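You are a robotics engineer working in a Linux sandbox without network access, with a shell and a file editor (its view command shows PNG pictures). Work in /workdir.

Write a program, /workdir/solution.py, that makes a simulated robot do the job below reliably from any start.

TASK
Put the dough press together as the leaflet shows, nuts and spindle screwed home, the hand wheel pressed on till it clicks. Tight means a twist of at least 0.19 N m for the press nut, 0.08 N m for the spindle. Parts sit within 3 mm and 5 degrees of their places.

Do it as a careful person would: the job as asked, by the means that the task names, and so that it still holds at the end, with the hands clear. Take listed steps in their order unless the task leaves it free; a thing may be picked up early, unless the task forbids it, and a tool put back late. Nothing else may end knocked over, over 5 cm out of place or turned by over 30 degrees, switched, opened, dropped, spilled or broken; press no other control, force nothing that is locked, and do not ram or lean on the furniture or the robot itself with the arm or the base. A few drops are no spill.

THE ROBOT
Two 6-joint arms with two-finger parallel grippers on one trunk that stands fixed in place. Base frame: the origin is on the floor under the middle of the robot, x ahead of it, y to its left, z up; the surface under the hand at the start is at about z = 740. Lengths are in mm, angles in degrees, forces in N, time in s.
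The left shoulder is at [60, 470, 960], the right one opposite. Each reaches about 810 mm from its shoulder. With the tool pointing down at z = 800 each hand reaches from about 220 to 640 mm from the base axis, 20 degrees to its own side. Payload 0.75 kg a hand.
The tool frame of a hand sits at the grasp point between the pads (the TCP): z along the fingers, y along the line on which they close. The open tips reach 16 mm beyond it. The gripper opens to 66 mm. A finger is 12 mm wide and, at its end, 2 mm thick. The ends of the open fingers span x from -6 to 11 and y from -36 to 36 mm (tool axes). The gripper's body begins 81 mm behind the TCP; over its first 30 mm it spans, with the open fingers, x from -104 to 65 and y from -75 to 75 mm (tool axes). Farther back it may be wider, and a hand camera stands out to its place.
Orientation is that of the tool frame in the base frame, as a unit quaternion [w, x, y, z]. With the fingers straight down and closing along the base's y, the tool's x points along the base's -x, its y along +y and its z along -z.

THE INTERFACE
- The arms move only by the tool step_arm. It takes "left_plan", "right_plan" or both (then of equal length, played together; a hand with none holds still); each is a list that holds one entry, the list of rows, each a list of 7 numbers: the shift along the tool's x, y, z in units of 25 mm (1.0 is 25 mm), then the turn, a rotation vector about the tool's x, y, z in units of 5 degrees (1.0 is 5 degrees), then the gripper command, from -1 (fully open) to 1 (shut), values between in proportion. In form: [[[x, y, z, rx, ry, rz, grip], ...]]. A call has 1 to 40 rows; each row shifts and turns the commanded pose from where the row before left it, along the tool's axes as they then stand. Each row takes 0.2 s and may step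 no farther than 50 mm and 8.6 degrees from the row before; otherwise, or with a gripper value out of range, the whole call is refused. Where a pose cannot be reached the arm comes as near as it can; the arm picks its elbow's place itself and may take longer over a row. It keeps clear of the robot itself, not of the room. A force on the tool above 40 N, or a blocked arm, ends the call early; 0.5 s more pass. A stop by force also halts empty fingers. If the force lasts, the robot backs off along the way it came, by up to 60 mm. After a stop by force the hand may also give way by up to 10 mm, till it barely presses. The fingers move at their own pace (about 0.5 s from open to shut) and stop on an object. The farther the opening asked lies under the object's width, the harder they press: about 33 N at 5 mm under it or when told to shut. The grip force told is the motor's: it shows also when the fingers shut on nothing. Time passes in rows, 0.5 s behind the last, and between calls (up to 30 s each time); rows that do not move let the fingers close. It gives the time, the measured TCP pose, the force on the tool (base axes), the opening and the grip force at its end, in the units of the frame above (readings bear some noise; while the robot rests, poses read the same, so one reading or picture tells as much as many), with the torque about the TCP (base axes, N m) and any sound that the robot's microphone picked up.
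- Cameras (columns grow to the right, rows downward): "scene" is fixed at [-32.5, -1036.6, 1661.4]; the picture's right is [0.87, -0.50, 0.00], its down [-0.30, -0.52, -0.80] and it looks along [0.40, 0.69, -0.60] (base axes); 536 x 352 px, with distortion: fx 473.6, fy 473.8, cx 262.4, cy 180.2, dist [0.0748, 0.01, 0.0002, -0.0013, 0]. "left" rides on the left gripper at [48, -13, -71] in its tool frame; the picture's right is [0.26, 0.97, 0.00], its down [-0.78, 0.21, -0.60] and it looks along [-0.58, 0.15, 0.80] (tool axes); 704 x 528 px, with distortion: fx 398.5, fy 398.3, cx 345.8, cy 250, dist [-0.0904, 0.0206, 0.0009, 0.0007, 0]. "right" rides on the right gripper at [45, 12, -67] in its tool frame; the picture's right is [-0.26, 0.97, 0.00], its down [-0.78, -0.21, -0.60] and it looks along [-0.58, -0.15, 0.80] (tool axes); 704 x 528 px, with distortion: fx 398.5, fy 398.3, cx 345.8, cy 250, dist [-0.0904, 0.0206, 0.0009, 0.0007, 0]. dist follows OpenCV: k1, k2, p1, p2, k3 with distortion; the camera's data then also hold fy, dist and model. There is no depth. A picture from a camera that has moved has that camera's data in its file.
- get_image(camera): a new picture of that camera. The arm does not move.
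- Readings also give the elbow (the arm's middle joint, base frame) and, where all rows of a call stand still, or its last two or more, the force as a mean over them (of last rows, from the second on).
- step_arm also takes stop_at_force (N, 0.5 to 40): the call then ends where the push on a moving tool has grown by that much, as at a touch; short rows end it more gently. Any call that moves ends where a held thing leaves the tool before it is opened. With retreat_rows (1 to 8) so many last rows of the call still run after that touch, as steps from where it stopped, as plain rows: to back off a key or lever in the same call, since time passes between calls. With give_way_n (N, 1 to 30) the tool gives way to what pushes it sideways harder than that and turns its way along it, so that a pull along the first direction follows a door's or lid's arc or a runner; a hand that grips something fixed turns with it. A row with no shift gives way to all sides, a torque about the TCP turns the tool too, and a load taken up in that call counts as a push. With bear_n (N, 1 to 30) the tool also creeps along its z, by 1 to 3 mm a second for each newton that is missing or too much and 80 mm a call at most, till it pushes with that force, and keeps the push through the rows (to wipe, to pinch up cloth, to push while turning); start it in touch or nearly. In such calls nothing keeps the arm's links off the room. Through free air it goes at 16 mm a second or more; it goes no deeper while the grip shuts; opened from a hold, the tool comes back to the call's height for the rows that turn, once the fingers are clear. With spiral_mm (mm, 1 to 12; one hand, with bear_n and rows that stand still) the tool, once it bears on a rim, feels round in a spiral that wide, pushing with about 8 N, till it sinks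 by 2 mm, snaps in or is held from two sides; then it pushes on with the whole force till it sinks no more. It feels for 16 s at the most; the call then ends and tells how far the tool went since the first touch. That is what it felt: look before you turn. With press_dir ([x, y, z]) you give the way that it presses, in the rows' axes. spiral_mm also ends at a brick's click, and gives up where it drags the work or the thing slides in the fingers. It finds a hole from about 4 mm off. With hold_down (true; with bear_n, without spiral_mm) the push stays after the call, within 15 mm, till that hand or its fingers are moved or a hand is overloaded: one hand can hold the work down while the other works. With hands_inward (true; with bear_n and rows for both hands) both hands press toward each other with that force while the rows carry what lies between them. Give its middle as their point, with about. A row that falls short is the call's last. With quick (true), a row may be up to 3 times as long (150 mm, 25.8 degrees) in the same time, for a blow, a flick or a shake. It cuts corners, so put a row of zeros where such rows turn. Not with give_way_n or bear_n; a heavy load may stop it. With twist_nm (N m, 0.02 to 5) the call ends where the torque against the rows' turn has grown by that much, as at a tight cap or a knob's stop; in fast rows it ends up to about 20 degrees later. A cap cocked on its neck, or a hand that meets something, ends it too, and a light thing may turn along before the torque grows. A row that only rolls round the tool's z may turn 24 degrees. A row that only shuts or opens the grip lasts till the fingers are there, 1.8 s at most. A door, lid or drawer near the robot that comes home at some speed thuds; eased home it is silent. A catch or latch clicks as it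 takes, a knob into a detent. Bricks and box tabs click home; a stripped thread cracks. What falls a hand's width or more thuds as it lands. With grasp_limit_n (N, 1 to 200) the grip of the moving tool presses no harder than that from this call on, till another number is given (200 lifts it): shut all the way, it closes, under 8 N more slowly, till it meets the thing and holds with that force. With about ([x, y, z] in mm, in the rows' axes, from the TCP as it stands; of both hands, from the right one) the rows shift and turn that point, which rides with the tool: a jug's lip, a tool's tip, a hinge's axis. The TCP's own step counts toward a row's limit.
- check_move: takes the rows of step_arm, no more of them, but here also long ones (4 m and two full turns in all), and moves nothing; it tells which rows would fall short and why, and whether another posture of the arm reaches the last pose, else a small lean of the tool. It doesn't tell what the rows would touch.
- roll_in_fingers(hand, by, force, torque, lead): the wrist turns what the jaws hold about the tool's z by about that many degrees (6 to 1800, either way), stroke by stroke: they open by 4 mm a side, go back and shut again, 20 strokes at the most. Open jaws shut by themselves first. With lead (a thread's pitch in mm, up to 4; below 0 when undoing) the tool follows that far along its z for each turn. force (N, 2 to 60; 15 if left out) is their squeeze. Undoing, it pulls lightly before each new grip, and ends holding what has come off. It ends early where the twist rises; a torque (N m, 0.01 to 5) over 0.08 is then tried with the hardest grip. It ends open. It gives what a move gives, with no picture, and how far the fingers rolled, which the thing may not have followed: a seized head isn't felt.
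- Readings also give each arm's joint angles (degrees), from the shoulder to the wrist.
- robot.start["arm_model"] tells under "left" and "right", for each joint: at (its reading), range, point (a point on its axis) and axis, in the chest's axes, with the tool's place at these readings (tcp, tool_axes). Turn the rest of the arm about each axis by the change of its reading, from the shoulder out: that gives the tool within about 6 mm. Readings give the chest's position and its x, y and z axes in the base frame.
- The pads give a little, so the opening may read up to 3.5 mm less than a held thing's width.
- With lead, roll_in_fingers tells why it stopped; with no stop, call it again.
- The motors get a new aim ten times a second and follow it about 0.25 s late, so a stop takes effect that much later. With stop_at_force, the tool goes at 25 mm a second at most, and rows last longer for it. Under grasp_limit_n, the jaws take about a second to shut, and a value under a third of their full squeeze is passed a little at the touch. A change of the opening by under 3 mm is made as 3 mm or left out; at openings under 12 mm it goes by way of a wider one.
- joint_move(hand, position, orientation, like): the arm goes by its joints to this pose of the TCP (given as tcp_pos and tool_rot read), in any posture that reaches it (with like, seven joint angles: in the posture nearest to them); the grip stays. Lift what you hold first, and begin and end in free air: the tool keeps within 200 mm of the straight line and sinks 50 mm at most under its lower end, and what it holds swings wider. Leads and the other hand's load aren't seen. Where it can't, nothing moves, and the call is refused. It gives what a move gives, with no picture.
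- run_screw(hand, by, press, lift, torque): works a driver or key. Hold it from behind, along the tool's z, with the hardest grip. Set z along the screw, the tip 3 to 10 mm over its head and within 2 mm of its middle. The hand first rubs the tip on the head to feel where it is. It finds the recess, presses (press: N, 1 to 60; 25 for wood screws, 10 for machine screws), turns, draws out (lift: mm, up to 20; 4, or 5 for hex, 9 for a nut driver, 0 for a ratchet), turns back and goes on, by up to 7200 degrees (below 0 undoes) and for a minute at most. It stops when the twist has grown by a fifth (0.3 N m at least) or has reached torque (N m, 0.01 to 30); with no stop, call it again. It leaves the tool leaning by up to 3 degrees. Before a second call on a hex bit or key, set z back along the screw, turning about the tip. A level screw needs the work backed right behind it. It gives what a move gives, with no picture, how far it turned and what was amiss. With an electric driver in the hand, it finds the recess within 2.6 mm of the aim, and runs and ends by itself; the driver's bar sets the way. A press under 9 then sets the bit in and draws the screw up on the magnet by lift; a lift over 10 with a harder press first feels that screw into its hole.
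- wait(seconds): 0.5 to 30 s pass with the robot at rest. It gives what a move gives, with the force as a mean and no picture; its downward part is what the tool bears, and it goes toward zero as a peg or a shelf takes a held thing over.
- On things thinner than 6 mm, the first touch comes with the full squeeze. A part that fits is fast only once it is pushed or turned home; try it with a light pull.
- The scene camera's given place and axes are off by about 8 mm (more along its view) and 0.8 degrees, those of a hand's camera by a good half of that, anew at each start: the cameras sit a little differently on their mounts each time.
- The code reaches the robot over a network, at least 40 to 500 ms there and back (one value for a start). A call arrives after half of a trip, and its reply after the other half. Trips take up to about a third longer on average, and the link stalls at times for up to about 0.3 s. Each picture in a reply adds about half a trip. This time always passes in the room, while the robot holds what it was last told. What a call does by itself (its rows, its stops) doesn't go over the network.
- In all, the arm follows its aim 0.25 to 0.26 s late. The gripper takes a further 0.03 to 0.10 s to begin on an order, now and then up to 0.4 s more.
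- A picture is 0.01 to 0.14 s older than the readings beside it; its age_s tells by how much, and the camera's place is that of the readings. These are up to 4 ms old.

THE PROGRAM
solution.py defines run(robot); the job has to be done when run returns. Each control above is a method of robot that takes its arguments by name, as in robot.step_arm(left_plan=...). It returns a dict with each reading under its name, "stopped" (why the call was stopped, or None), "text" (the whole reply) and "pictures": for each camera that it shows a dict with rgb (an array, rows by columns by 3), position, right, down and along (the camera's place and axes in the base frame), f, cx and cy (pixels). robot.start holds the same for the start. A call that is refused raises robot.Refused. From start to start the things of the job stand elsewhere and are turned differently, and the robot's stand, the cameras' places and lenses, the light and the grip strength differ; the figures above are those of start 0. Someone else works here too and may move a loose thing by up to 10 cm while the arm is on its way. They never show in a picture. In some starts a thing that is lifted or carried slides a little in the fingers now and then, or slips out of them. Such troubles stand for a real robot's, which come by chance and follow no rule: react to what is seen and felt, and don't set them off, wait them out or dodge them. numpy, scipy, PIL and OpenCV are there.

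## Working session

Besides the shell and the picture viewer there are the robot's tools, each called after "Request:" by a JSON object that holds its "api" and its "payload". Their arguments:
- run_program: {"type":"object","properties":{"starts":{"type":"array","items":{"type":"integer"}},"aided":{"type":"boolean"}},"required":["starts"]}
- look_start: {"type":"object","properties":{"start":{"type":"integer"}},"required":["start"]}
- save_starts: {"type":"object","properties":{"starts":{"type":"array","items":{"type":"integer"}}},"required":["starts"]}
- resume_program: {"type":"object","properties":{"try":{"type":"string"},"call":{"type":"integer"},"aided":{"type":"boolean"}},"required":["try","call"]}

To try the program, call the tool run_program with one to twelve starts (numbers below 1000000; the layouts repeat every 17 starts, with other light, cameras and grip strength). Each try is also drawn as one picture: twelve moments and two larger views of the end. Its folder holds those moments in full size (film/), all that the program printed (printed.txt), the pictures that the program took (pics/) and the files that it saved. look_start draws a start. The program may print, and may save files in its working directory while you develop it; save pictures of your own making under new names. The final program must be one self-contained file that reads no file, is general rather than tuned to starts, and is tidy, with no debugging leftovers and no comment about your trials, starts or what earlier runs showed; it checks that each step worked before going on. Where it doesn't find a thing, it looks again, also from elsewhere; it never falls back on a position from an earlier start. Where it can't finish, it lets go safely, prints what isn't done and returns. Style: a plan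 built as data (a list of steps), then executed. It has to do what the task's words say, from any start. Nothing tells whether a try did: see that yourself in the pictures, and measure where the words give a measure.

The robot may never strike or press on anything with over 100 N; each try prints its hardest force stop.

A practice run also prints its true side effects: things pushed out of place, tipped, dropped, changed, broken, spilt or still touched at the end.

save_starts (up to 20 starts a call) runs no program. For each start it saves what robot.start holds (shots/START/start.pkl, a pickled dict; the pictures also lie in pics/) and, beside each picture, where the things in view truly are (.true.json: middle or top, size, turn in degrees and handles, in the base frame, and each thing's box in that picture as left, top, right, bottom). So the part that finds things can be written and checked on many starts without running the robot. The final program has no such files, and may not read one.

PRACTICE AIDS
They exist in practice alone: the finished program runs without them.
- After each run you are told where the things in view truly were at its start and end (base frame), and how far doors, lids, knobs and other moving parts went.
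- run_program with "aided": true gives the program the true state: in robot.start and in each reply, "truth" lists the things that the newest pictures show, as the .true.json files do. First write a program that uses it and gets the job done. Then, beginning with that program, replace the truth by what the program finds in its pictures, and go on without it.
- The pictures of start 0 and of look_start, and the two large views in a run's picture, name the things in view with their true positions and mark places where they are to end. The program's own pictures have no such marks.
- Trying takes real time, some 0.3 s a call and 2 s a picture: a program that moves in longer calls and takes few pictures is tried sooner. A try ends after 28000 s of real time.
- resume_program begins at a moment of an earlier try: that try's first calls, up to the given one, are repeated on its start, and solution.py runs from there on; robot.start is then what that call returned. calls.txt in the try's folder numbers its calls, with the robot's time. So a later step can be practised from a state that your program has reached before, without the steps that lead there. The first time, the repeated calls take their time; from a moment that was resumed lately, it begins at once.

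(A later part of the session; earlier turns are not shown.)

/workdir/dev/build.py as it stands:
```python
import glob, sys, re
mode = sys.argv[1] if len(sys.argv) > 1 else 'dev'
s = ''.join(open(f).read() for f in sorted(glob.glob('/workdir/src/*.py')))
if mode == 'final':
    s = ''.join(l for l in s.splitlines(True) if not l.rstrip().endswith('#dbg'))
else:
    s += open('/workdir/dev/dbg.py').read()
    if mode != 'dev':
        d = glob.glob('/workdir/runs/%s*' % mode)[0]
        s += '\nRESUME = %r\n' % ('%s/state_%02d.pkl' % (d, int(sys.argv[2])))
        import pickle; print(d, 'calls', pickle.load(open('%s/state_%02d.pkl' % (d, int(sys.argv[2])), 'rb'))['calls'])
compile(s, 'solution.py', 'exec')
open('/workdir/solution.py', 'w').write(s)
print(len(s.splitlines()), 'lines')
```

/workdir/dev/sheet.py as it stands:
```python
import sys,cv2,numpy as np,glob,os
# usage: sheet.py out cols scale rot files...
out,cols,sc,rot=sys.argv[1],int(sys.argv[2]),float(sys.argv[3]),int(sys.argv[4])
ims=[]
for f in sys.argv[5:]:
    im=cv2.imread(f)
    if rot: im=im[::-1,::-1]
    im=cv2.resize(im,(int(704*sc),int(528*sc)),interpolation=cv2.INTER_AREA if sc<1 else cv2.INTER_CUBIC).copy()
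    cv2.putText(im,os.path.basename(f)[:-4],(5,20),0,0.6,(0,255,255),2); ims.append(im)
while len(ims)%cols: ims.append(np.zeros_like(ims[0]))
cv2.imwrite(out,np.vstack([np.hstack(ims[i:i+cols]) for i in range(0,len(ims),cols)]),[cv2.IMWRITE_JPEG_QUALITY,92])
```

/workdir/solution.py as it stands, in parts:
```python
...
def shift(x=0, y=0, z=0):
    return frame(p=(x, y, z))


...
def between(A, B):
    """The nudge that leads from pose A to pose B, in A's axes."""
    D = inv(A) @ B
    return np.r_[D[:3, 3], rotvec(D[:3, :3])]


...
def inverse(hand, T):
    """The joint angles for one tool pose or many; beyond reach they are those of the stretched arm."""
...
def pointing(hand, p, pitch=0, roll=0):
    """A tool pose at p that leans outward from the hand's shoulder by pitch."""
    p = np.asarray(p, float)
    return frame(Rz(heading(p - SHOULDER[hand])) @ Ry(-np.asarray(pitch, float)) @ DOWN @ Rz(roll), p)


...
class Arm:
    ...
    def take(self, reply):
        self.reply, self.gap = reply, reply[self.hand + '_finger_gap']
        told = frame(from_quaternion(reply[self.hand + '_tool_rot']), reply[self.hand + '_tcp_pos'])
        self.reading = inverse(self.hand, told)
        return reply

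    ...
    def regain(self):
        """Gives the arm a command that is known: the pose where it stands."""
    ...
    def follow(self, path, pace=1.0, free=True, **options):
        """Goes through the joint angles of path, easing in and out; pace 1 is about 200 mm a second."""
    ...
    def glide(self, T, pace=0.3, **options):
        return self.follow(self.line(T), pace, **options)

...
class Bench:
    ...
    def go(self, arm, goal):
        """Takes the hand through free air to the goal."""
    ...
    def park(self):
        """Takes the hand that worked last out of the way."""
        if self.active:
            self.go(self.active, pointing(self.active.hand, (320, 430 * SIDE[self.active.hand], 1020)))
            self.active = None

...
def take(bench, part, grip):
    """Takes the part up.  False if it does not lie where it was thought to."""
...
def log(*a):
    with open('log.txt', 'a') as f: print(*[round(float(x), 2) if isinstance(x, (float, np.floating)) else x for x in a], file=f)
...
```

View /workdir/runs/011_start0/film.png

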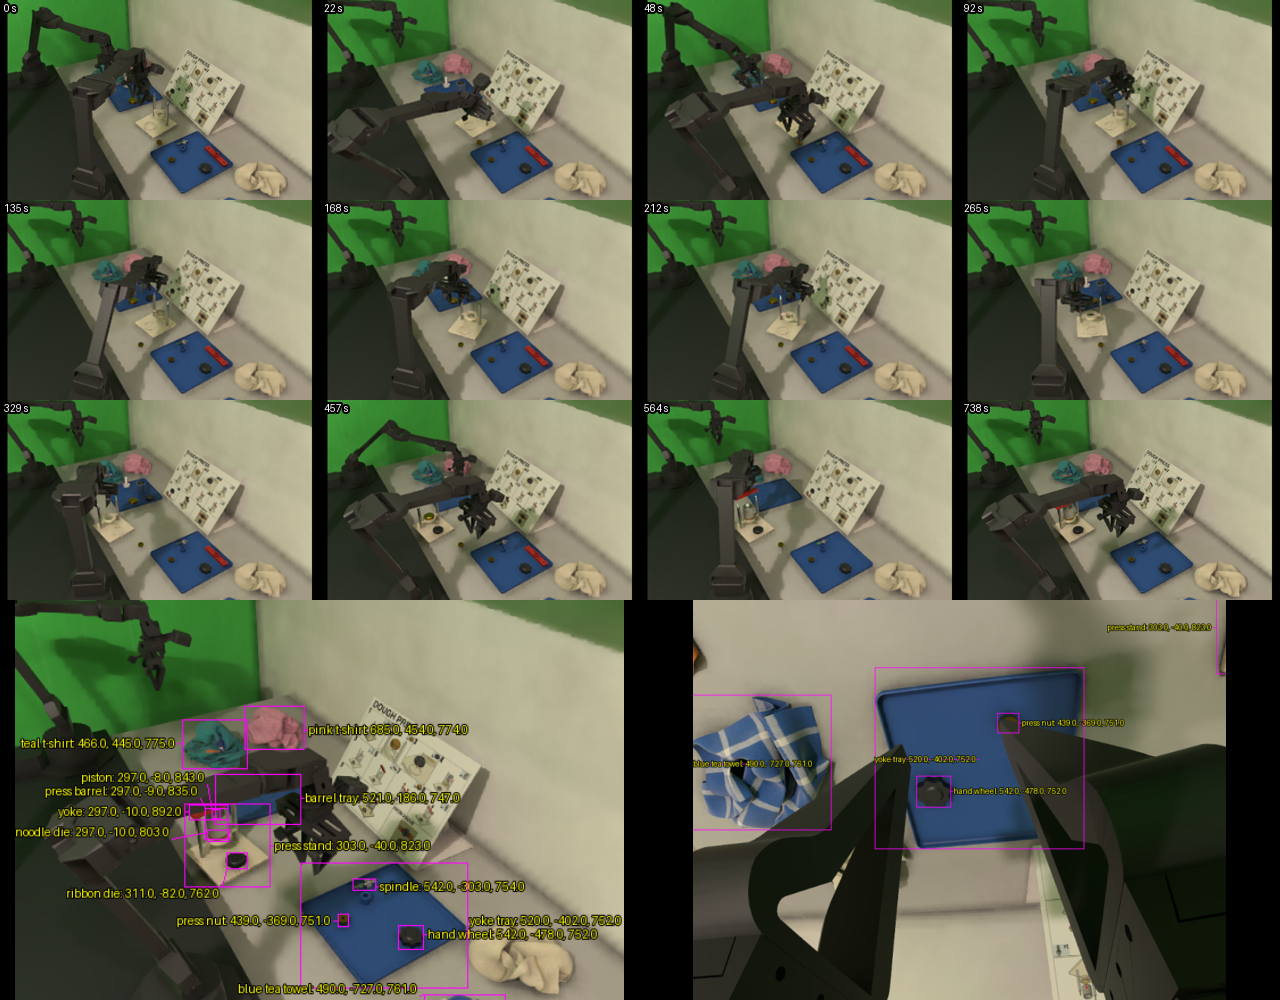

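```bash
cd /workdir; grep -v "^    send\|snap" runs/011_start0/log.txt | sed 's/np.float64//g' | sed -E 's/([0-9]\.[0-9]{2})[0-9]+/\1/g' | cut -c1-330 | sed -n '141,400p' | grep -v "route\|regain" 
```

```text
  stand right 0.76 69.0 [-0.58 -1.   -0.41 -0.17 -0.01  0.  ] 1.3
  stand right 0.7 132.0 [ 0.51 -0.81 -0.74 -0.18 -0.05 -0.22] 2.32
   settle [-0.1   0.16 -1.17]
  pull [385.93  -9.77 837.39] miss [-5.7   2.07] lead [0. 0.] 13.7 [5.1, 4.1, 8.6] 836.7
  pull [380.8   -9.81 837.39] miss [-10.4    1.98] lead [-3.99  1.45] 13.7 [15.2, 17.0, -1.8] 836.75
  pull [375.66  -9.84 837.39] miss [-13.47   6.18] lead [-11.27   2.83] 13.7 [20.6, 20.2, -5.8] 836.71
  pull [370.53  -9.88 837.39] miss [-16.05   9.9 ] lead [-20.7    7.16] 13.7 [22.6, 17.0, -3.6] 836.37
  pull [365.39  -9.91 837.39] miss [-17.01  10.49] lead [-31.93  14.09] 13.7 [22.0, 11.1, -4.1] 836.16
  pull [360.26  -9.95 837.39] miss [ 1.43 -1.5 ] lead [-43.84  21.43] 13.7 [15.3, 5.8, -5.5] 835.82
  pull [355.12  -9.98 837.39] miss [ 1.37 -3.06] lead [-42.83  20.38] 13.7 [18.8, 13.6, -8.6] 835.92
  pull [349.99 -10.02 837.39] miss [ 2.13 -3.52] lead [-41.88  18.24] 13.7 [20.6, 16.0, -5.3] 836.13
  pull [349.99 -10.02 837.39] miss [ 4.1  -3.42] lead [-40.38  15.78] 13.7 [20.5, 18.8, -5.2] 835.81
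  pull [349.99 -10.02 837.39] miss [ 6.22 -3.75] lead [-37.51  13.39] 13.7 [19.1, 17.4, -3.4] 836.03
  predicted [303.51 -47.97  16.39]
  search [(0.69, 474, [300.0, -41.0, 12.0]), (0.56, 369, [289.0, 14.0, 192.0]), (0.39, 406, [322.0, 14.0, 132.0]), (0.27, 414, [366.0, 3.0, 252.0]), (0.36, 442, [278.0, -41.0, 336.0])]
  stand right 0.74 550.72 [ 0.93 -0.5  -1.71 -0.19  0.12 -0.21] 4.1
  stand right 0.73 468.94 [ 0.13 -0.65 -1.5  -0.25  0.08 -0.33] 6.21
 stand [300.75 -40.51  10.92] 16.37
=== STEP 4 lay the noodle die in the cradle t 333.1 cpu 52.0 calls 172
 fetch noodle die 17.32 ('left', (5.0), array([40., 52., 64.,  0., 58., -5.]))
  loose noodle die (0.84, (0.93), (1.78), 185.59) [ 0.87  7.03  3.94  0.19 -0.08  0.13]
  loose noodle die (0.83, (0.93), (1.76), 191.0) [ 0.12  0.06  0.18  0.02 -0.09 -0.01]
   settle [-0.46 -1.43 -0.06]
   settle [-2.39  0.77 -1.25]
   settle [-0.19  0.76  1.34]
  loose noodle die (0.74, (0.91), (1.65), 190.0) [ 0.1  -0.24 -0.06 -0.06 -0.13 -0.01]
   settle [-0.68  0.38  1.54]
  closed noodle die 51.1 32.8 [ 0.85 -0.73  2.11  0.01  0.3  -0.  ]
  held noodle die 0.75 179.0 [-0.04  0.29  0.01 -0.91 -1.15 -0.  ]
  best turn 6.61 255
  held noodle die 0.79 179.0 [-0.07 -0.05  0.15 -0.19 -0.06  0.  ]
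  stand left 0.73 271.87 [-0.16 -0.6   1.8   0.17  0.17 -0.09] 4.28
  truth [('noodle die', [-0.8, 32.7, 95.0])] believed held [-0.24 32.84 95.33] stand [303.0, -40.0, 823.0] 11.0
  held noodle die 0.77 179.0 [ 0.01  0.   -0.02  0.01 -0.01 -0.  ]
  stand left 0.7 232.0 [-0.14 -0.38  1.15 -0.01  0.13  0.01] 1.97
  truth [('noodle die', [-0.2, 30.6, 77.0])] believed held [ 0.34 30.99 76.83] stand [303.0, -40.0, 823.0] 11.0
   settle [-0.56  2.05 -2.17]
   settle [ 0.86 -0.61  2.39]
   settle [ 0.88 -0.52  1.29]
   settle [-2.18  3.1  -3.06]
   settle [-0.81  0.27 -0.09]
  lowered 4 [ 0.14 -0.97  3.21 -0.36 -0.13  0.33] [1.1, -3.5, 10.7]
  held noodle die 0.79 180.0 [-0.08  0.    0.02  0.04  0.17  0.  ]
  stand left 0.68 233.0 [-0.23 -0.31  0.78 -0.01  0.1  -0.03] 1.09
  truth [('noodle die', [0.6, 29.4, 66.0])] believed held [ 0.41 29.8  66.36] stand [303.0, -40.0, 823.0] 11.0
  felt 4 [ 0.2  -0.98  1.33 -0.63  0.51  0.04] [2.8, -7.3, 4.2]
  held noodle die 0.77 180.0 [-0.01  0.    0.01 -0.03 -0.01  0.  ]
  stand left 0.65 237.0 [-0.25 -0.25  0.44  0.02  0.07 -0.  ] 0.51
  truth [('noodle die', [0.6, 29.4, 64.0])] believed held [ 0.27 29.77 64.34] stand [303.0, -40.0, 823.0] 11.0
  stand left 0.69 404.97 [0.18 0.   0.46 0.01 0.01 0.03] 0.42
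  seated noodle die (0.89, (0.95), (1.80), 187.14) [ 0.18  0.19  0.43 -0.1  -0.1   0.  ]
  truth [('noodle die', [-0.4, 29.6, 63.0])] believed held None stand [303.0, -40.0, 823.0] 11.0
=== STEP 5 lay the ribbon die in its ring t 388.1 cpu 57.3 calls 201
 fetch ribbon die 4.06 ('left', (19.99), array([ 33.,  64.,  43.,  11.,  55., 149.]))
  loose ribbon die (0.79, (0.95), (1.64), 157.17) [-0.04  5.63  2.79 -0.01 -0.07  0.39]
  loose ribbon die (0.76, (0.95), (1.68), 152.30) [-0.19 -0.34  0.28  0.   -0.1   0.  ]
   settle [ 2.13 -1.38  2.79]
   settle [-2.12  0.46 -0.95]
   settle [-3.02  0.23 -5.5 ]
  loose ribbon die (0.80, (0.93), (1.70), 147.49) [-0.08 -0.21  0.1  -0.   -0.03  0.04]
   settle [2.56 2.44 1.69]
   settle [ 0.81 -1.24  1.82]
   settle [-1.69 -0.66 -2.92]
  closed ribbon die 50.3 32.5 [ 2.87  1.26 -0.79  0.03  0.54  0.25]
  held ribbon die 0.76 148.24 [-0.91  1.48 -0.18 -0.07 -0.11 -0.02]
  best turn 5.36 330
  held ribbon die 0.75 148.42 [-0.02  0.02 -0.17 -0.13 -0.18 -0.04]
  stand left 0.65 170.0 [-2.02  0.61  0.36  0.1   0.01  0.15] 5.81
  truth [('ribbon die', [0.1, -46.9, 59.0]), ('noodle die', [-0.4, 29.6, 63.0])] believed held [  0.23 -46.66  59.57] stand [303.0, -40.0, 823.0] 11.0
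  held ribbon die 0.78 148.23 [ 0.03  0.03 -0.02  0.19  0.   -0.01]
  stand left 0.65 149.0 [-1.5   0.63  0.61  0.12 -0.    0.11] 4.06
  truth [('ribbon die', [-1.1, -42.6, 36.0]), ('noodle die', [-0.4, 29.6, 63.0])] believed held [ -1.01 -42.89  36.48] stand [303.0, -40.0, 823.0] 11.0
   settle [ 0.94 -1.   -1.02]
   settle [-0.33 -1.52  2.26]
   settle [-0.64  0.25  0.14]
   settle [-0.73  0.55 -0.76]
   settle [-1.05  0.51 -1.55]
  lowered 5.8 [ 0.42  0.1   2.55 -0.14 -0.15  0.02] [-0.6, 2.1, 8.7]
  held ribbon die 0.78 148.24 [-0.01  0.04 -0.02  0.16  0.1  -0.02]
  stand left 0.64 139.0 [-1.26  0.67  0.71  0.11 -0.04  0.09] 3.83
  truth [('ribbon die', [-0.2, -42.8, 22.0]), ('noodle die', [-0.4, 29.6, 63.0])] believed held [  0.16 -43.03  22.41] stand [303.0, -40.0, 823.0] 11.0
  deeper 5.8 [ 0.81  0.12  2.29  0.02 -0.05 -0.04] [-11.5, 24.7, 10.6]
  stand left 0.58 258.0 [-1.01  0.43  0.14  0.05 -0.02  0.12] 1.97
  seated ribbon die (0.74, (0.87), (1.61), 156.25) [ 0.66 -0.79  2.21 -0.03 -0.01  0.05]
  truth [('ribbon die', [-0.2, -42.8, 22.0]), ('noodle die', [-0.4, 29.6, 63.0])] believed held None stand [303.0, -40.0, 823.0] 11.0
=== STEP 6 set the barrel on the die t 445.6 cpu 61.74 calls 234
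 fetch barrel 17.37 ('left', (10.00), array([29., 53., 58.,  0., 59., -1.]))
  loose barrel (0.90, 1, 1.90, 164.49) [ 1.41  5.76  0.63  0.12 -0.09  0.04]
  loose barrel (0.91, 1, 1.91, 168.33) [-0.31 -0.02 -0.13  0.    0.01  0.  ]
   settle [-1.69 -0.41 -0.2 ]
   settle [0.01 0.88 0.11]
  loose barrel (0.84, 1, 1.84, 150.0) [ 0.1   0.    0.08 -0.02 -0.02 -0.  ]
   settle [-0.64  0.54  0.09]
  closed barrel 49.9 33.0 [-0.4  -0.83 -0.15 -0.22 -0.01  0.22]
  held barrel 0.85 125.0 [-0.44  0.22  0.17  0.07  0.03 -0.01]
  best turn 8.06 0
  held barrel 0.83 124.0 [-0.09  0.09  0.04  0.11  0.04 -0.01]
  stand left 0.7 195.75 [-0.68  1.04 -0.21  0.12 -0.01  0.04] 1.87
  base noodle die (0.80, (0.85), (1.56), 90.57) [ 0.25  0.27  0.09 -0.    0.   -0.  ]
  truth [('ribbon die', [-0.2, -42.8, 22.0]), ('noodle die', [-0.4, 29.6, 63.0]), ('press barrel', [-1.1, 30.8, 128.0])] believed held [ -1.22  30.95 128.55] stand [303.0, -40.0, 823.0] 11.0
  held barrel 0.85 124.0 [ 0.    0.01 -0.03  0.04  0.03 -0.  ]
  stand left 0.68 167.53 [-0.76  1.02 -0.17  0.11 -0.03  0.06] 2.41
  base noodle die (0.79, (0.81), (1.51), 71.55) [ 0.26  0.25  0.09  0.   -0.01 -0.  ]
  truth [('ribbon die', [-0.2, -42.8, 22.0]), ('noodle die', [-0.4, 29.6, 63.0]), ('press barrel', [1.6, 29.2, 111.0])] believed held [  1.13  29.62 111.54] stand [303.0, -40.0, 823.0] 11.0
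   settle [-0.62  0.02 -0.7 ]
   settle [-0.34 -0.99  1.38]
   settle [ 0.52 -1.03  1.48]
   settle [-0.25  0.48  0.12]
   settle [-0.52  0.99 -1.96]
  lowered 5 [-0.24 -0.59  1.1  -0.28 -0.03 -0.  ] [-0.4, -1.4, 8.7]
  held barrel 0.89 122.0 [ 0.    0.08 -0.12  0.13  0.14 -0.01]
  stand left 0.71 152.74 [-0.56  0.82 -0.09  0.08 -0.06  0.01] 1.76
  base noodle die (0.72, (0.58), (1.20), 48.88) [ 0.23  0.18  0.16 -0.03  0.04  0.  ]
  truth [('ribbon die', [-0.2, -42.8, 22.0]), ('noodle die', [-0.4, 29.6, 63.0]), ('press barrel', [0.6, 29.4, 95.0])] believed held [ 0.44 30.01 95.53] stand [303.0, -40.0, 823.0] 11.0
  stand left 0.68 208.83 [-0.47  0.65 -0.06  0.06  0.03  0.1 ] 0.89
  seated barrel (0.86, 1, 1.86, 155.12) [ 0.46 -0.53  0.88 -0.08 -0.06 -0.  ]
  truth [('ribbon die', [-0.2, -42.8, 22.0]), ('noodle die', [-0.4, 29.6, 63.0]), ('press barrel', [0.6, 29.4, 95.0])] believed held None stand [303.0, -40.0, 823.0] 11.0
=== STEP 7 put the piston in the barrel t 491.8 cpu 65.61 calls 259
 fetch piston 18.45 ('left', (0.0), array([22., 41., 77., -0., 62.,  7.]))
  loose piston (0.78, (0.92), (1.67), 104.12) [-0.53  3.72  3.19  0.05 -0.3  -0.18]
  loose piston (0.84, (0.92), (1.71), 111.29) [ 0.12  0.11 -0.08  0.05 -0.3  -0.01]
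   settle [-0.24 -0.84 -0.63]
  loose piston (0.82, (0.92), (1.70), 117.06) [ 0.17 -0.11 -0.41 -0.05 -0.25 -0.01]
   settle [-0.88 -1.31 -1.05]
   settle [ 0.05 -0.39 -0.34]
  closed piston 14.4 32.9 [ 0.32  0.22 -0.14 -0.1   0.25 -0.3 ]
  held piston 0.83 95.0 [-0.48  0.12  0.    0.16  0.07 -0.  ]
  best turn 9.19 300
  held piston 0.8 95.97 [ 0.1  -0.02 -0.31  0.05  0.01  0.  ]
  stand left 0.73 298.92 [ 0.46  0.42 -0.31  0.01  0.    0.1 ] 0.84
  base barrel (0.81, 1, 1.81, 80.41) [ 0.68 -0.6   0.19  0.    0.11 -0.  ]
  truth [('ribbon die', [-0.2, -42.8, 22.0]), ('noodle die', [-0.4, 29.6, 63.0]), ('press barrel', [0.6, 29.4, 95.0]), ('piston', [-1.5, 28.8, 183.0])] believed held [ -1.8   29.22 185.14] stand [303.0, -40.0, 823.0] 11.0
  held piston 0.8 95.99 [-0.01 -0.03 -0.15 -0.02  0.06 -0.  ]
  stand left 0.71 297.14 [ 0.53  0.5  -0.31  0.01  0.01  0.09] 1.07
  base barrel (0.81, 1, 1.81, 79.95) [ 0.62 -0.67  0.19  0.03  0.05 -0.  ]
  truth [('ribbon die', [-0.2, -42.8, 22.0]), ('noodle die', [-0.4, 29.6, 63.0]), ('press barrel', [0.6, 29.4, 95.0]), ('piston', [1.8, 30.2, 163.0])] believed held [  1.75  30.58 165.44] stand [303.0, -40.0, 823.0] 11.0
   settle [-0.91  0.58 -2.7 ]
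   settle [-1.31  0.48 -1.  ]
   settle [-0.99  0.31 -0.41]
   settle [ 1.79 -0.36  0.66]
   settle [-0.76  1.85 -0.59]
  lowered 49 [-1.78  0.4  41.03 -0.03  0.16 -0.23] [7.7, -17.7, 1.7]
  held piston 0.4 99.13 [-1.79  1.02 -0.22  0.88  1.65  0.  ]
  held piston 0.31 116.35 [-10.38   0.6    0.28   1.1   10.34  -0.03]
  stand left 0.71 278.1 [ 0.3   0.41 -0.19  0.03 -0.    0.06] 0.34
  base barrel (0.77, 1, 1.77, 88.46) [ 0.68  0.26  0.38 -0.2   0.03 -0.  ]
  truth [('ribbon die', [-0.2, -42.8, 22.0]), ('noodle die', [-0.4, 29.6, 63.0]), ('press barrel', [0.8, 30.4, 95.0]), ('piston', [1.0, 31.4, 145.0])] believed held [  1.29  31.5  147.34] stand [303.0, -40.0, 823.0] 11.0
  deeper 49 [-3.36  0.24 -1.19 -0.14  0.59 -0.48] [-0.9, 0.0, 6.3]
  stand left 0.68 287.2 [ 0.49  0.66 -0.15  0.08 -0.05  0.05] 0.51
  seated piston (0.73, (0.48), (0.67), 60.63) [-1.97  1.52 -1.37  0.03 -0.04 -0.  ]
  truth [('ribbon die', [-0.2, -42.8, 22.0]), ('noodle die', [-0.2, 30.6, 63.0]), ('press barrel', [0.0, 31.6, 95.0]), ('piston', [0.2, 32.6, 103.0])] believed held None stand [303.0, -40.0, 823.0] 11.0
=== STEP 8 put the yoke on the studs t 538.5 cpu 70.71 calls 285
 fetch yoke 13.08 ('right', (14.99), array([ 2., 46., 75., -1., 44.,  1.]))
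  loose yoke (0.93, (0.95), (1.88), 190.67) [-0.26  0.26  2.79 -0.14 -0.33 -0.44]
  loose yoke (0.90, (0.95), (1.85), 183.77) [-0.29  0.15  0.1  -0.02 -0.1   0.07]
   settle [-0.8  -0.4  -0.96]
  loose yoke (0.90, (0.94), (1.84), 167.76) [-0.3   0.   -0.12 -0.11 -0.01  0.01]
   settle [-0.9  -0.56 -1.11]
  closed yoke 23.0 33.1 [-0.67  0.71 -0.32  0.09  0.08  0.  ]
  held yoke 0.91 204.93 [-0.04 -0.19 -0.13 -0.95 -0.02 -0.16]
  best turn 8.29 180
  held yoke 0.86 205.88 [ 0.01 -0.03 -0.13  0.15 -0.12  0.03]
  stand right 0.71 156.15 [-0.31 -0.61 -1.31 -0.25  0.06 -0.12] 4.62
  truth [('ribbon die', [-0.2, -42.8, 22.0]), ('noodle die', [-0.2, 30.6, 63.0]), ('press barrel', [0.0, 31.6, 95.0]), ('piston', [0.2, 32.6, 103.0]), ('yoke', [-3.3, 30.2, 206.0])] believed held [ -3.7   30.56 205.88] stand [303.0, -40.0, 823.0] 11.0
  held yoke 0.86 205.87 [-0.01 -0.02 -0.01 -0.01  0.   -0.  ]
  stand right 0.73 145.48 [-0.05 -0.92 -0.92 -0.29  0.03 -0.12] 3.22
  truth [('ribbon die', [-0.2, -42.8, 22.0]), ('noodle die', [-0.2, 30.6, 63.0]), ('press barrel', [0.0, 31.6, 95.0]), ('piston', [0.2, 32.6, 103.0]), ('yoke', [-2.3, 30.0, 187.0])] believed held [ -2.37  30.36 187.18] stand [303.0, -40.0, 823.0] 11.0
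   settle [-1.56  0.65 -0.97]
   settle [-1.56  0.55 -0.57]
   settle [0.31 0.63 2.23]
   settle [ 1.06 -0.01  1.63]
   settle [ 0.17 -1.52 -4.33]
  lowered 23.7 [-0.54  0.56 16.65  0.17 -0.13 -0.09] [0.5, 0.5, 3.8]
  held yoke 0.85 205.87 [-0.   -0.03 -0.02 -0.02 -0.   -0.02]
  stand right 0.68 129.91 [ 0.29 -1.02 -0.84 -0.27  0.   -0.16] 2.98
  truth [('ribbon die', [-0.2, -42.8, 22.0]), ('noodle die', [-0.2, 30.6, 63.0]), ('press barrel', [0.0, 31.6, 95.0]), ('piston', [0.2, 32.6, 103.0]), ('yoke', [-1.3, 29.8, 169.0])] believed held [ -0.88  30.12 168.78] stand [303.0, -40.0, 823.0] 11.0
  deeper 23.7 [-0.76  0.73 -0.26 -0.17  0.04 -0.33] [2.1, 3.3, 6.7]
  stand right 0.59 111.4 [-0.08 -0.12  0.22 -0.08 -0.   -0.06] 0.45
  seated yoke (0.83, (0.93), (1.77), 229.78) [ 0.98  0.42 -1.48  0.24 -0.12 -0.09]
  truth [('ribbon die', [-0.2, -42.8, 22.0]), ('noodle die', [-0.2, 30.6, 63.0]), ('press barrel', [0.0, 31.6, 95.0]), ('piston', [0.2, 32.6, 103.0]), ('yoke', [-1.3, 29.8, 152.0])] believed held None stand [303.0, -40.0, 823.0] 11.0
=== STEP 9 screw the first nut home t 585.9 cpu 75.11 calls 311
  find first nut [([365.0, -216.0, 740.0], 0.76, 0.91, 1.66, 61.46)]
 fetch first nut 17.41 ('right', (0.0), array([ 40.,  30., 109.,  -0.,  40.,  -5.]))
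  loose first nut (0.70, (0.92), (1.62), 69.65) [ 0.61 -1.77 -0.21  0.05  0.    0.01]
  loose first nut (0.67, (0.94), (1.62), 73.47) [ 0.03 -0.33  0.87  0.03  0.03  0.  ]
   settle [ 0.12 -0.36 -0.61]
  loose first nut (0.60, (0.94), (1.55), 75.30) [-0.33 -0.4   0.41  0.05  0.03  0.  ]
   settle [ 0.73 -0.7   0.03]
   settle [-0.19  0.62  0.4 ]
  closed first nut 25.0 33.1 [ 0.5  -0.77  0.59 -0.03  0.25 -0.11]
  held first nut 0.59 61.34 [ 0.18  0.13  0.36  0.14  0.1  -0.  ]
  best turn 9.35 0
  held first nut 0.64 60.28 [-0.1  -0.08 -0.15 -0.39  0.56 -0.  ]
  stand right 0.68 49.5 [-0.92  0.01 -0.07 -0.04  0.11 -0.02] 0.6
  held first nut 0.65 61.25 [-0.04  0.01  0.03 -0.08  0.25 -0.  ]
  stand right 0.72 50.23 [-0.97 -0.25 -0.13 -0.03  0.13 -0.04] 0.7
   settle [-0.16  0.51 -0.43]
   settle [-0.77 -1.01  0.79]
   settle [0.34 0.51 0.87]
   settle [ 0.21  0.2  -0.82]
   settle [-0.8  -1.22 -0.6 ]
  lowered 12.2 [ 0.42  0.16  6.6   0.09 -0.22 -0.05] [5.8, 9.8, 2.5]
  held first nut 0.66 62.22 [ 0.04  0.05  0.    0.    0.18 -0.  ]
  stand right 0.76 51.52 [-0.9  -0.54 -0.03 -0.07  0.14 -0.07] 0.85
  rolled 691.4 [   0.65   -0.98   -0.39    2.13    0.14 -147.99] ['fingers rolled: 281.0', 'strokes: 8']
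  held first nut 0.58 75.76 [ 0.58  0.3   2.2   2.52 -2.41  0.  ]
  stand right 0.79 195.22 [ 1.7  -0.65 -0.62  0.01 -0.38 -0.19] 4.48
  truth [('ribbon die', [-0.2, -42.8, 22.0]), ('noodle die', [-0.2, 30.6, 63.0]), ('press barrel', [0.0, 31.6, 95.0]), ('piston', [0.2, 32.6, 103.0]), ('yoke', [-1.3, 29.8, 152.0]), ('press nut', [49.7, 30.1, 167.0])] believed held [ 49.4   28.65 163.11] stand [303.0, -40.0, 823.0] 11.0
  rolled 727.1 [  2.3   -2.18  -5.98   0.91  -3.83 -67.26] ['fingers rolled: 181.0', 'strokes: 4', 'stopped: the twist at the wrist rose to the torque asked for']
  held first nut 0.28 75.69 [ 2.55  2.45  2.66 -0.16 -0.13 -0.01]
  held first nut 0.56 76.54 [ 0.79  1.93  6.3   0.33 -1.36  0.16]
  stand right 0.66 100.36 [ 0.28  0.61 -0.78  0.11 -0.08 -0.14] 1.56
  truth [('ribbon die', [-0.2, -42.8, 22.0]), ('noodle die', [-0.2, 30.6, 63.0]), ('press barrel', [0.0, 31.6, 95.0]), ('piston', [0.2, 32.6, 103.0]), ('yoke', [-0.2, 30.6, 152.0]), ('press nut', [49.7, 30.1, 166.0])] believed held [ 53.58  28.56 161.82] stand [303.0, -40.0, 823.0] 11.0
  stand right 0.62 128.99 [ 0.32  0.7  -0.98  0.14 -0.04 -0.03] 1.73
  seated first nut (0.67, (0.92), (1.60), 69.93) [ 0.39  0.29  4.1  -0.01 -0.   -0.  ]
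  truth [('ribbon die', [-0.2, -42.8, 22.0]), ('noodle die', [-0.2, 30.6, 63.0]), ('press barrel', [0.0, 31.6, 95.0]), ('piston', [0.2, 32.6, 103.0]), ('yoke', [-0.2, 30.6, 152.0]), ('press nut', [49.7, 30.1, 166.0])] believed held None stand [303.0, -40.0, 823.0] 11.0
=== STEP 10 end t 732.5 cpu 80.53 calls 342
```

```bash
cd /workdir; grep -n "send.*\['" runs/011_start0/log.txt | cut -c1-400 | head -20; grep -v "^    send\|snap\|route\|regain\|  stand\|search\|  find" runs/011_start7/log.txt | sed 's/np.float64//g' | sed -E 's/([0-9]\.[0-9]{2})[0-9]+/\1/g' | cut -c1-200 | head -70
```

```text
122:    send 9 153.4 lag [ 0.09  2.11  0.16 -0.18 -0.1   0.27] ['stopped in row 9 (right hand): the held thing left the tool; the commanded pose is now the measured one']
153:    send 11 190.3 lag [-13.77   0.25   1.19   1.11  -1.34  -5.16] ['stopped in row 4 (right hand): the arm was blocked; the commanded pose is now the measured one']
183:    send 9 225.8 lag [-10.2    0.93   0.67  -0.26  -0.43  -2.35] ['stopped in row 7 (right hand): the arm was blocked; the commanded pose is now the measured one']
221:    send 7 270.4 lag [-8.72  1.79 -0.8  -1.33  0.22  0.06] ['stopped in row 4 (right hand): the arm was blocked; the commanded pose is now the measured one']
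336:    send 3 382.4 lag [-0.14  1.05 -1.28  0.12  1.75  0.12] ['the left tool went since the first touch: [0.0, -0.2, -1.9]', 'stopped in row 3 (left hand): it sank and bears again, or is held from two sides; the commanded pose is now the measured one']
=== STEP 0 check the hand cameras t 0.0 cpu 0.58 calls 0
fingers left [0.91 0.93 0.92] [ 1.17 -2.49 -0.09 -0.13  0.04 -0.04]
fingers right [0.92 0.94 0.92] [-1.03  0.99 -9.56  0.05  0.11  0.11]
=== STEP 1 look over the left side t 33.2 cpu 3.12 calls 20
=== STEP 2 look over the right side t 67.8 cpu 15.35 calls 40
=== STEP 3 slide the stand within reach t 109.8 cpu 35.91 calls 59
 stand [407.85  27.58 287.02] 252.52
 slide plan 12.24 right 1 22.0 [451.68 -11.4 ] [357.96 -48.12] [260. -25.] [307.92   8.82 183.88] 0.0
  loose first nut (0.71, (0.90), (1.62), 70.37) [ 0.99 -0.33 -0.87  0.01 -0.09  0.01]
  loose first nut (0.02, (0.0), (0.02), 73.78) [-0.25 -0.56 -0.37 -0.   -0.    0.  ]
   settle [ 0.76 -0.02  0.7 ]
  pull [428.64 -26.21 837.39] miss [-12.5   1.4] lead [0. 0.] 13.6 [20.6, 21.3, -3.4] 836.73
  pull [405.34 -37.26 837.39] miss [ 6.07 -1.49] lead [-8.75  0.98] 0.0 [1.7, 2.1, 1.0] 825.46
  predicted [381.26  20.88 256.71]
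 stand [400.23  12.93 277.38] 235.66
 slide plan 5.94 right 1 22.0 [436.91 -32.84] [347.13 -58.89] [260. -25.] [309.84   5.92 180.48] 0.0
   settle [ 0.75 -1.2   0.24]
  pull [414.2  -44.99 837.39] miss [-11.81   1.68] lead [0. 0.] 13.7 [19.9, 20.0, -4.0] 836.4
  pull [391.67 -53.38 837.39] miss [-14.5   10.54] lead [-8.27  1.17] 13.6 [20.9, 16.3, -4.5] 836.3
  pull [369.31 -58.01 837.39] miss [-19.67  15.02] lead [-18.42   8.55] 13.7 [21.7, 8.7, -3.9] 835.99
  pull [347.11 -58.91 837.39] miss [-22.26  17.02] lead [-32.19  19.07] 13.7 [22.2, -0.7, -1.0] 835.46
  pull [325.08 -56.05 837.39] miss [-41.98  20.06] lead [-47.77  30.98] 13.3 [-2.9, -3.5, -1.4] 835.36
  predicted [370.5  -17.53 234.97]
 stand [363.4  -11.09 248.26] 157.13
 slide plan 2.71 right 1 22.0 [373.18 -68.92] [309.09 -46.96] [245. -25.] [293.83   7.5  182.31] 0.0
   settle [0.03 0.2  0.76]
  pull [357.14 -63.44 837.39] miss [-15.56   6.38] lead [0. 0.] 13.6 [15.3, 11.9, -3.4] 836.49
  pull [341.12 -57.96 837.39] miss [-23.62  15.02] lead [-10.89   4.47] 13.6 [18.4, 6.7, -4.9] 836.21
  pull [325.1  -52.47 837.39] miss [-32.37  20.55] lead [-27.43  14.98] 13.6 [-3.4, -4.3, -0.4] 836.28
  predicted [356.11 -13.69 240.12]
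 stand [354.42 -13.29 242.15] 137.32
 slide plan 2.45 right 1 22.0 [357.98 -71.84] [301.49 -48.42] [245. -25.] [294.04   7.18 181.94] 0.0
   settle [ 0.87 -0.88  0.76]
  pull [343.85 -66.   837.39] miss [-14.36   6.22] lead [0. 0.] 13.6 [10.9, 7.9, -1.0] 836.98
  pull [329.73 -60.14 837.39] miss [-25.54  13.35] lead [-10.05   4.36] 13.6 [19.9, 8.9, -4.2] 837.29
  pull [315.61 -54.29 837.39] miss [-29.52  19.8 ] lead [-27.93  13.7 ] 13.7 [-2.4, -3.6, -0.5] 836.87
  predicted [348.08 -15.4  235.23]
 stand [346.65 -14.67 237.34] 119.9
 slide plan 2.23 right 1 22.0 [345.28 -73.31] [295.14 -49.15] [245. -25.] [294.     7.24 182.01] 0.0
   settle [-0.75  0.4  -0.12]
  pull [332.74 -67.28 837.39] miss [-12.78   6.54] lead [0. 0.] 13.7 [6.3, 0.0, 9.9] 836.76
  pull [320.2  -61.25 837.39] miss [-24.84  12.73] lead [-8.95  4.58] 13.7 [17.6, 5.2, -1.3] 836.77
  pull [307.67 -55.21 837.39] miss [-29.6  18.4] lead [-26.33  13.49] 13.7 [0.4, 1.0, -0.1] 836.34
  predicted [342.75 -14.77 233.08]
 stand [341.74 -14.57 234.23] 109.21
 slide plan 2.08 right 1 22.0 [337.2  -73.05] [291.1  -49.02] [245. -25.] [293.86   7.45 182.26] 0.0
   settle [1.96 1.42 0.92]
   settle [ 0.76 -0.88  0.72]
  pull [325.67 -67.06 837.39] miss [-12.14   5.76] lead [0. 0.] 13.7 [4.0, -0.5, 6.9] 837.15
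  pull [314.14 -61.05 837.39] miss [-23.33  11.85] lead [-8.5   4.03] 13.7 [17.4, 7.6, -4.8] 837.16
  pull [302.62 -55.05 837.39] miss [-24.41  16.25] lead [-24.83  12.33] 13.9 [14.3, -6.9, -1.0] 837.24
  pull [291.09 -49.04 837.39] miss [-19.03  11.86] lead [-41.92  23.7 ] 13.6 [1.2, 6.3, 0.4] 835.79
  predicted [329.56  -6.28 218.54]
TROUBLE the stand is not within reach
```

```bash
cd /workdir; ls runs/011_start0/*.jpg | xargs -n1 basename | tr '\n' ' '; cat > dev/x1.py <<'EOF'

def run(robot):
    bench = Bench(robot)
    dice = np.random.default_rng(1)
    for hand, places in (('left', [(300, 0, 960), (300, 20, 830)]), ('right', [(320, -20, 930)])):
        arm = bench.arms[hand]; arm.regain()
        if hand == 'left':
            r = bench.arms['right']; r.regain(); bench.active = r; bench.park()
        for p in places:
            bench.go(arm, pointing(hand, np.add(p, (0, 0, 30))))
            for back, pace in (((0.3, 0.3, 0.3, 0.5, 0.5, 0.5), 0.03), ((0.4, 0.6, 0.6, 0.5, 0.5, 0.5), 0.03), ((0.4, 0.6, 0.6, 0, 0, 0), 0.06)):
                for k in range(2):
                    T = pointing(hand, p + dice.uniform(-3, 3, 3)); q = inverse(hand, T)
                    arm.glide(shift(z=20) @ T, 0.2)
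                    log('--', hand, p, back, pace)
                    for it in range(3):
                        arm.follow([q - back, q], np.array([0.2, pace]), free=False)
                        log('miss', (arm.pose - T)[:3, 3], between(T, arm.pose)[3:], 'lag', arm.reading - arm.command)
                        arm.lag[1] += arm.q - q
                    T = shift(z=-8) @ T
                    arm.glide(T, 0.04, free=False)
                    log('down', (arm.pose - T)[:3, 3], between(T, arm.pose)[3:], 'lag', arm.reading - arm.command)
                    arm.take(robot.wait(seconds=2)); log('wait', (arm.pose - T)[:3, 3])
        bench.park()
EOF
python dev/build.py; cat dev/x1.py >> solution.py; cd runs/011_start0; python ../../dev/sheet.py ../../dev/v.jpg 3 0.9 0 $(ls s0*seated*.jpg)
```

```text
s001_survey.jpg s002_survey.jpg s003_survey.jpg s004_survey.jpg s005_first_nut.jpg s006_first_nut.jpg s007_noodle_die.jpg s008_noodle_die.jpg s009_noodle_die.jpg s010_held.jpg s011_aim.jpg s012_aim.jpg s013_aim.jpg s014_aim.jpg s015_seated.jpg s016_ribbon_die.jpg s017_ribbon_die.jpg s018_ribbon_die.jpg s019_held.jpg s020_aim.jpg s021_aim.jpg s022_aim.jpg s023_seated.jpg s024_barrel.jpg s025_barrel.jpg s026_barrel.jpg s027_held.jpg s028_aim.jpg s029_aim.jpg s030_aim.jpg s031_seated.jpg s032_piston.jpg s033_piston.jpg s034_piston.jpg s035_held.jpg s036_aim.jpg s037_aim.jpg s038_aim.jpg s039_seated.jpg s040_yoke.jpg s041_yoke.jpg s042_yoke.jpg s043_held.jpg s044_aim.jpg s045_aim.jpg s046_aim.jpg s047_seated.jpg s048_first_nut.jpg s049_first_nut.jpg s050_first_nut.jpg s051_held.jpg s052_aim.jpg s053_aim.jpg s054_seated.jpg 1678 lines
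```

Request:
{"api": "run_program", "payload": {"starts": [3], "aided": true}}

```text
start 3: the program ran to its end; ended at 309 s after 117 calls; force stops 0; side effects: none; picture: runs/012_start3/film.png
truly, at the start (base frame, mm): press stand middle [591.0, -8.0, 823.0], turned -129.0 degrees; ribbon die middle [463.0, 281.0, 752.0], turned -132.0 degrees; noodle die middle [473.0, 200.0, 752.0], turned -178.0 degrees; press barrel middle [542.0, 173.0, 773.0], turned -1.0 degrees; piston middle [670.0, 205.0, 776.0], turned -177.0 degrees; yoke middle [629.0, -268.0, 754.0], turned -124.0 degrees; press nut middle [467.0, -291.0, 751.0], turned 180.0 degrees; press nut middle [303.0, -198.0, 747.0], turned -73.0 degrees; spindle middle [530.0, -247.0, 754.0], turned 126.0 degrees; hand wheel middle [503.0, -368.0, 752.0], turned -135.0 degrees; yoke tray middle [560.0, -290.0, 752.0], turned -90.0 degrees; barrel tray middle [560.0, 260.0, 747.0], turned -88.0 degrees
truly, at the end (base frame, mm): press stand middle [591.0, -8.0, 823.0], turned -129.0 degrees; ribbon die middle [463.0, 281.0, 752.0], turned -132.0 degrees; noodle die middle [473.0, 200.0, 752.0], turned -178.0 degrees; press barrel middle [542.0, 173.0, 773.0], turned -1.0 degrees; piston middle [670.0, 205.0, 776.0], turned -177.0 degrees; yoke middle [629.0, -268.0, 754.0], turned -124.0 degrees; press nut middle [467.0, -291.0, 751.0], turned 180.0 degrees; press nut middle [303.0, -198.0, 747.0], turned -73.0 degrees; spindle middle [530.0, -247.0, 754.0], turned 126.0 degrees; hand wheel middle [503.0, -368.0, 752.0], turned -135.0 degrees; teal t-shirt middle [516.0, 545.0, 775.0], its own corners (two of the hem, then the upper outer ends) [[582.0, 541.0, 741.0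], [524.0, 540.0, 741.0], [482.0, 639.0, 741.0], [571.0, 467.0, 746.0]], the middle of its top edge [429.0, 546.0, 748.0], 19% lying open; yoke tray middle [560.0, -290.0, 752.0], turned -90.0 degrees; blue tea towel middle [540.0, -627.0, 761.0], its own corners [[530.0, -572.0, 741.0], [611.0, -721.0, 741.0], [559.0, -717.0, 757.0], [444.0, -517.0, 741.0]], 23% lying open; orange dish cloth middle [285.0, -721.0, 752.0], its own corners [[243.0, -702.0, 741.0], [205.0, -744.0, 740.0], [378.0, -819.0, 741.0], [359.0, -644.0, 741.0]], 46% lying open; barrel tray middle [560.0, 260.0, 747.0], turned -88.0 degrees
```

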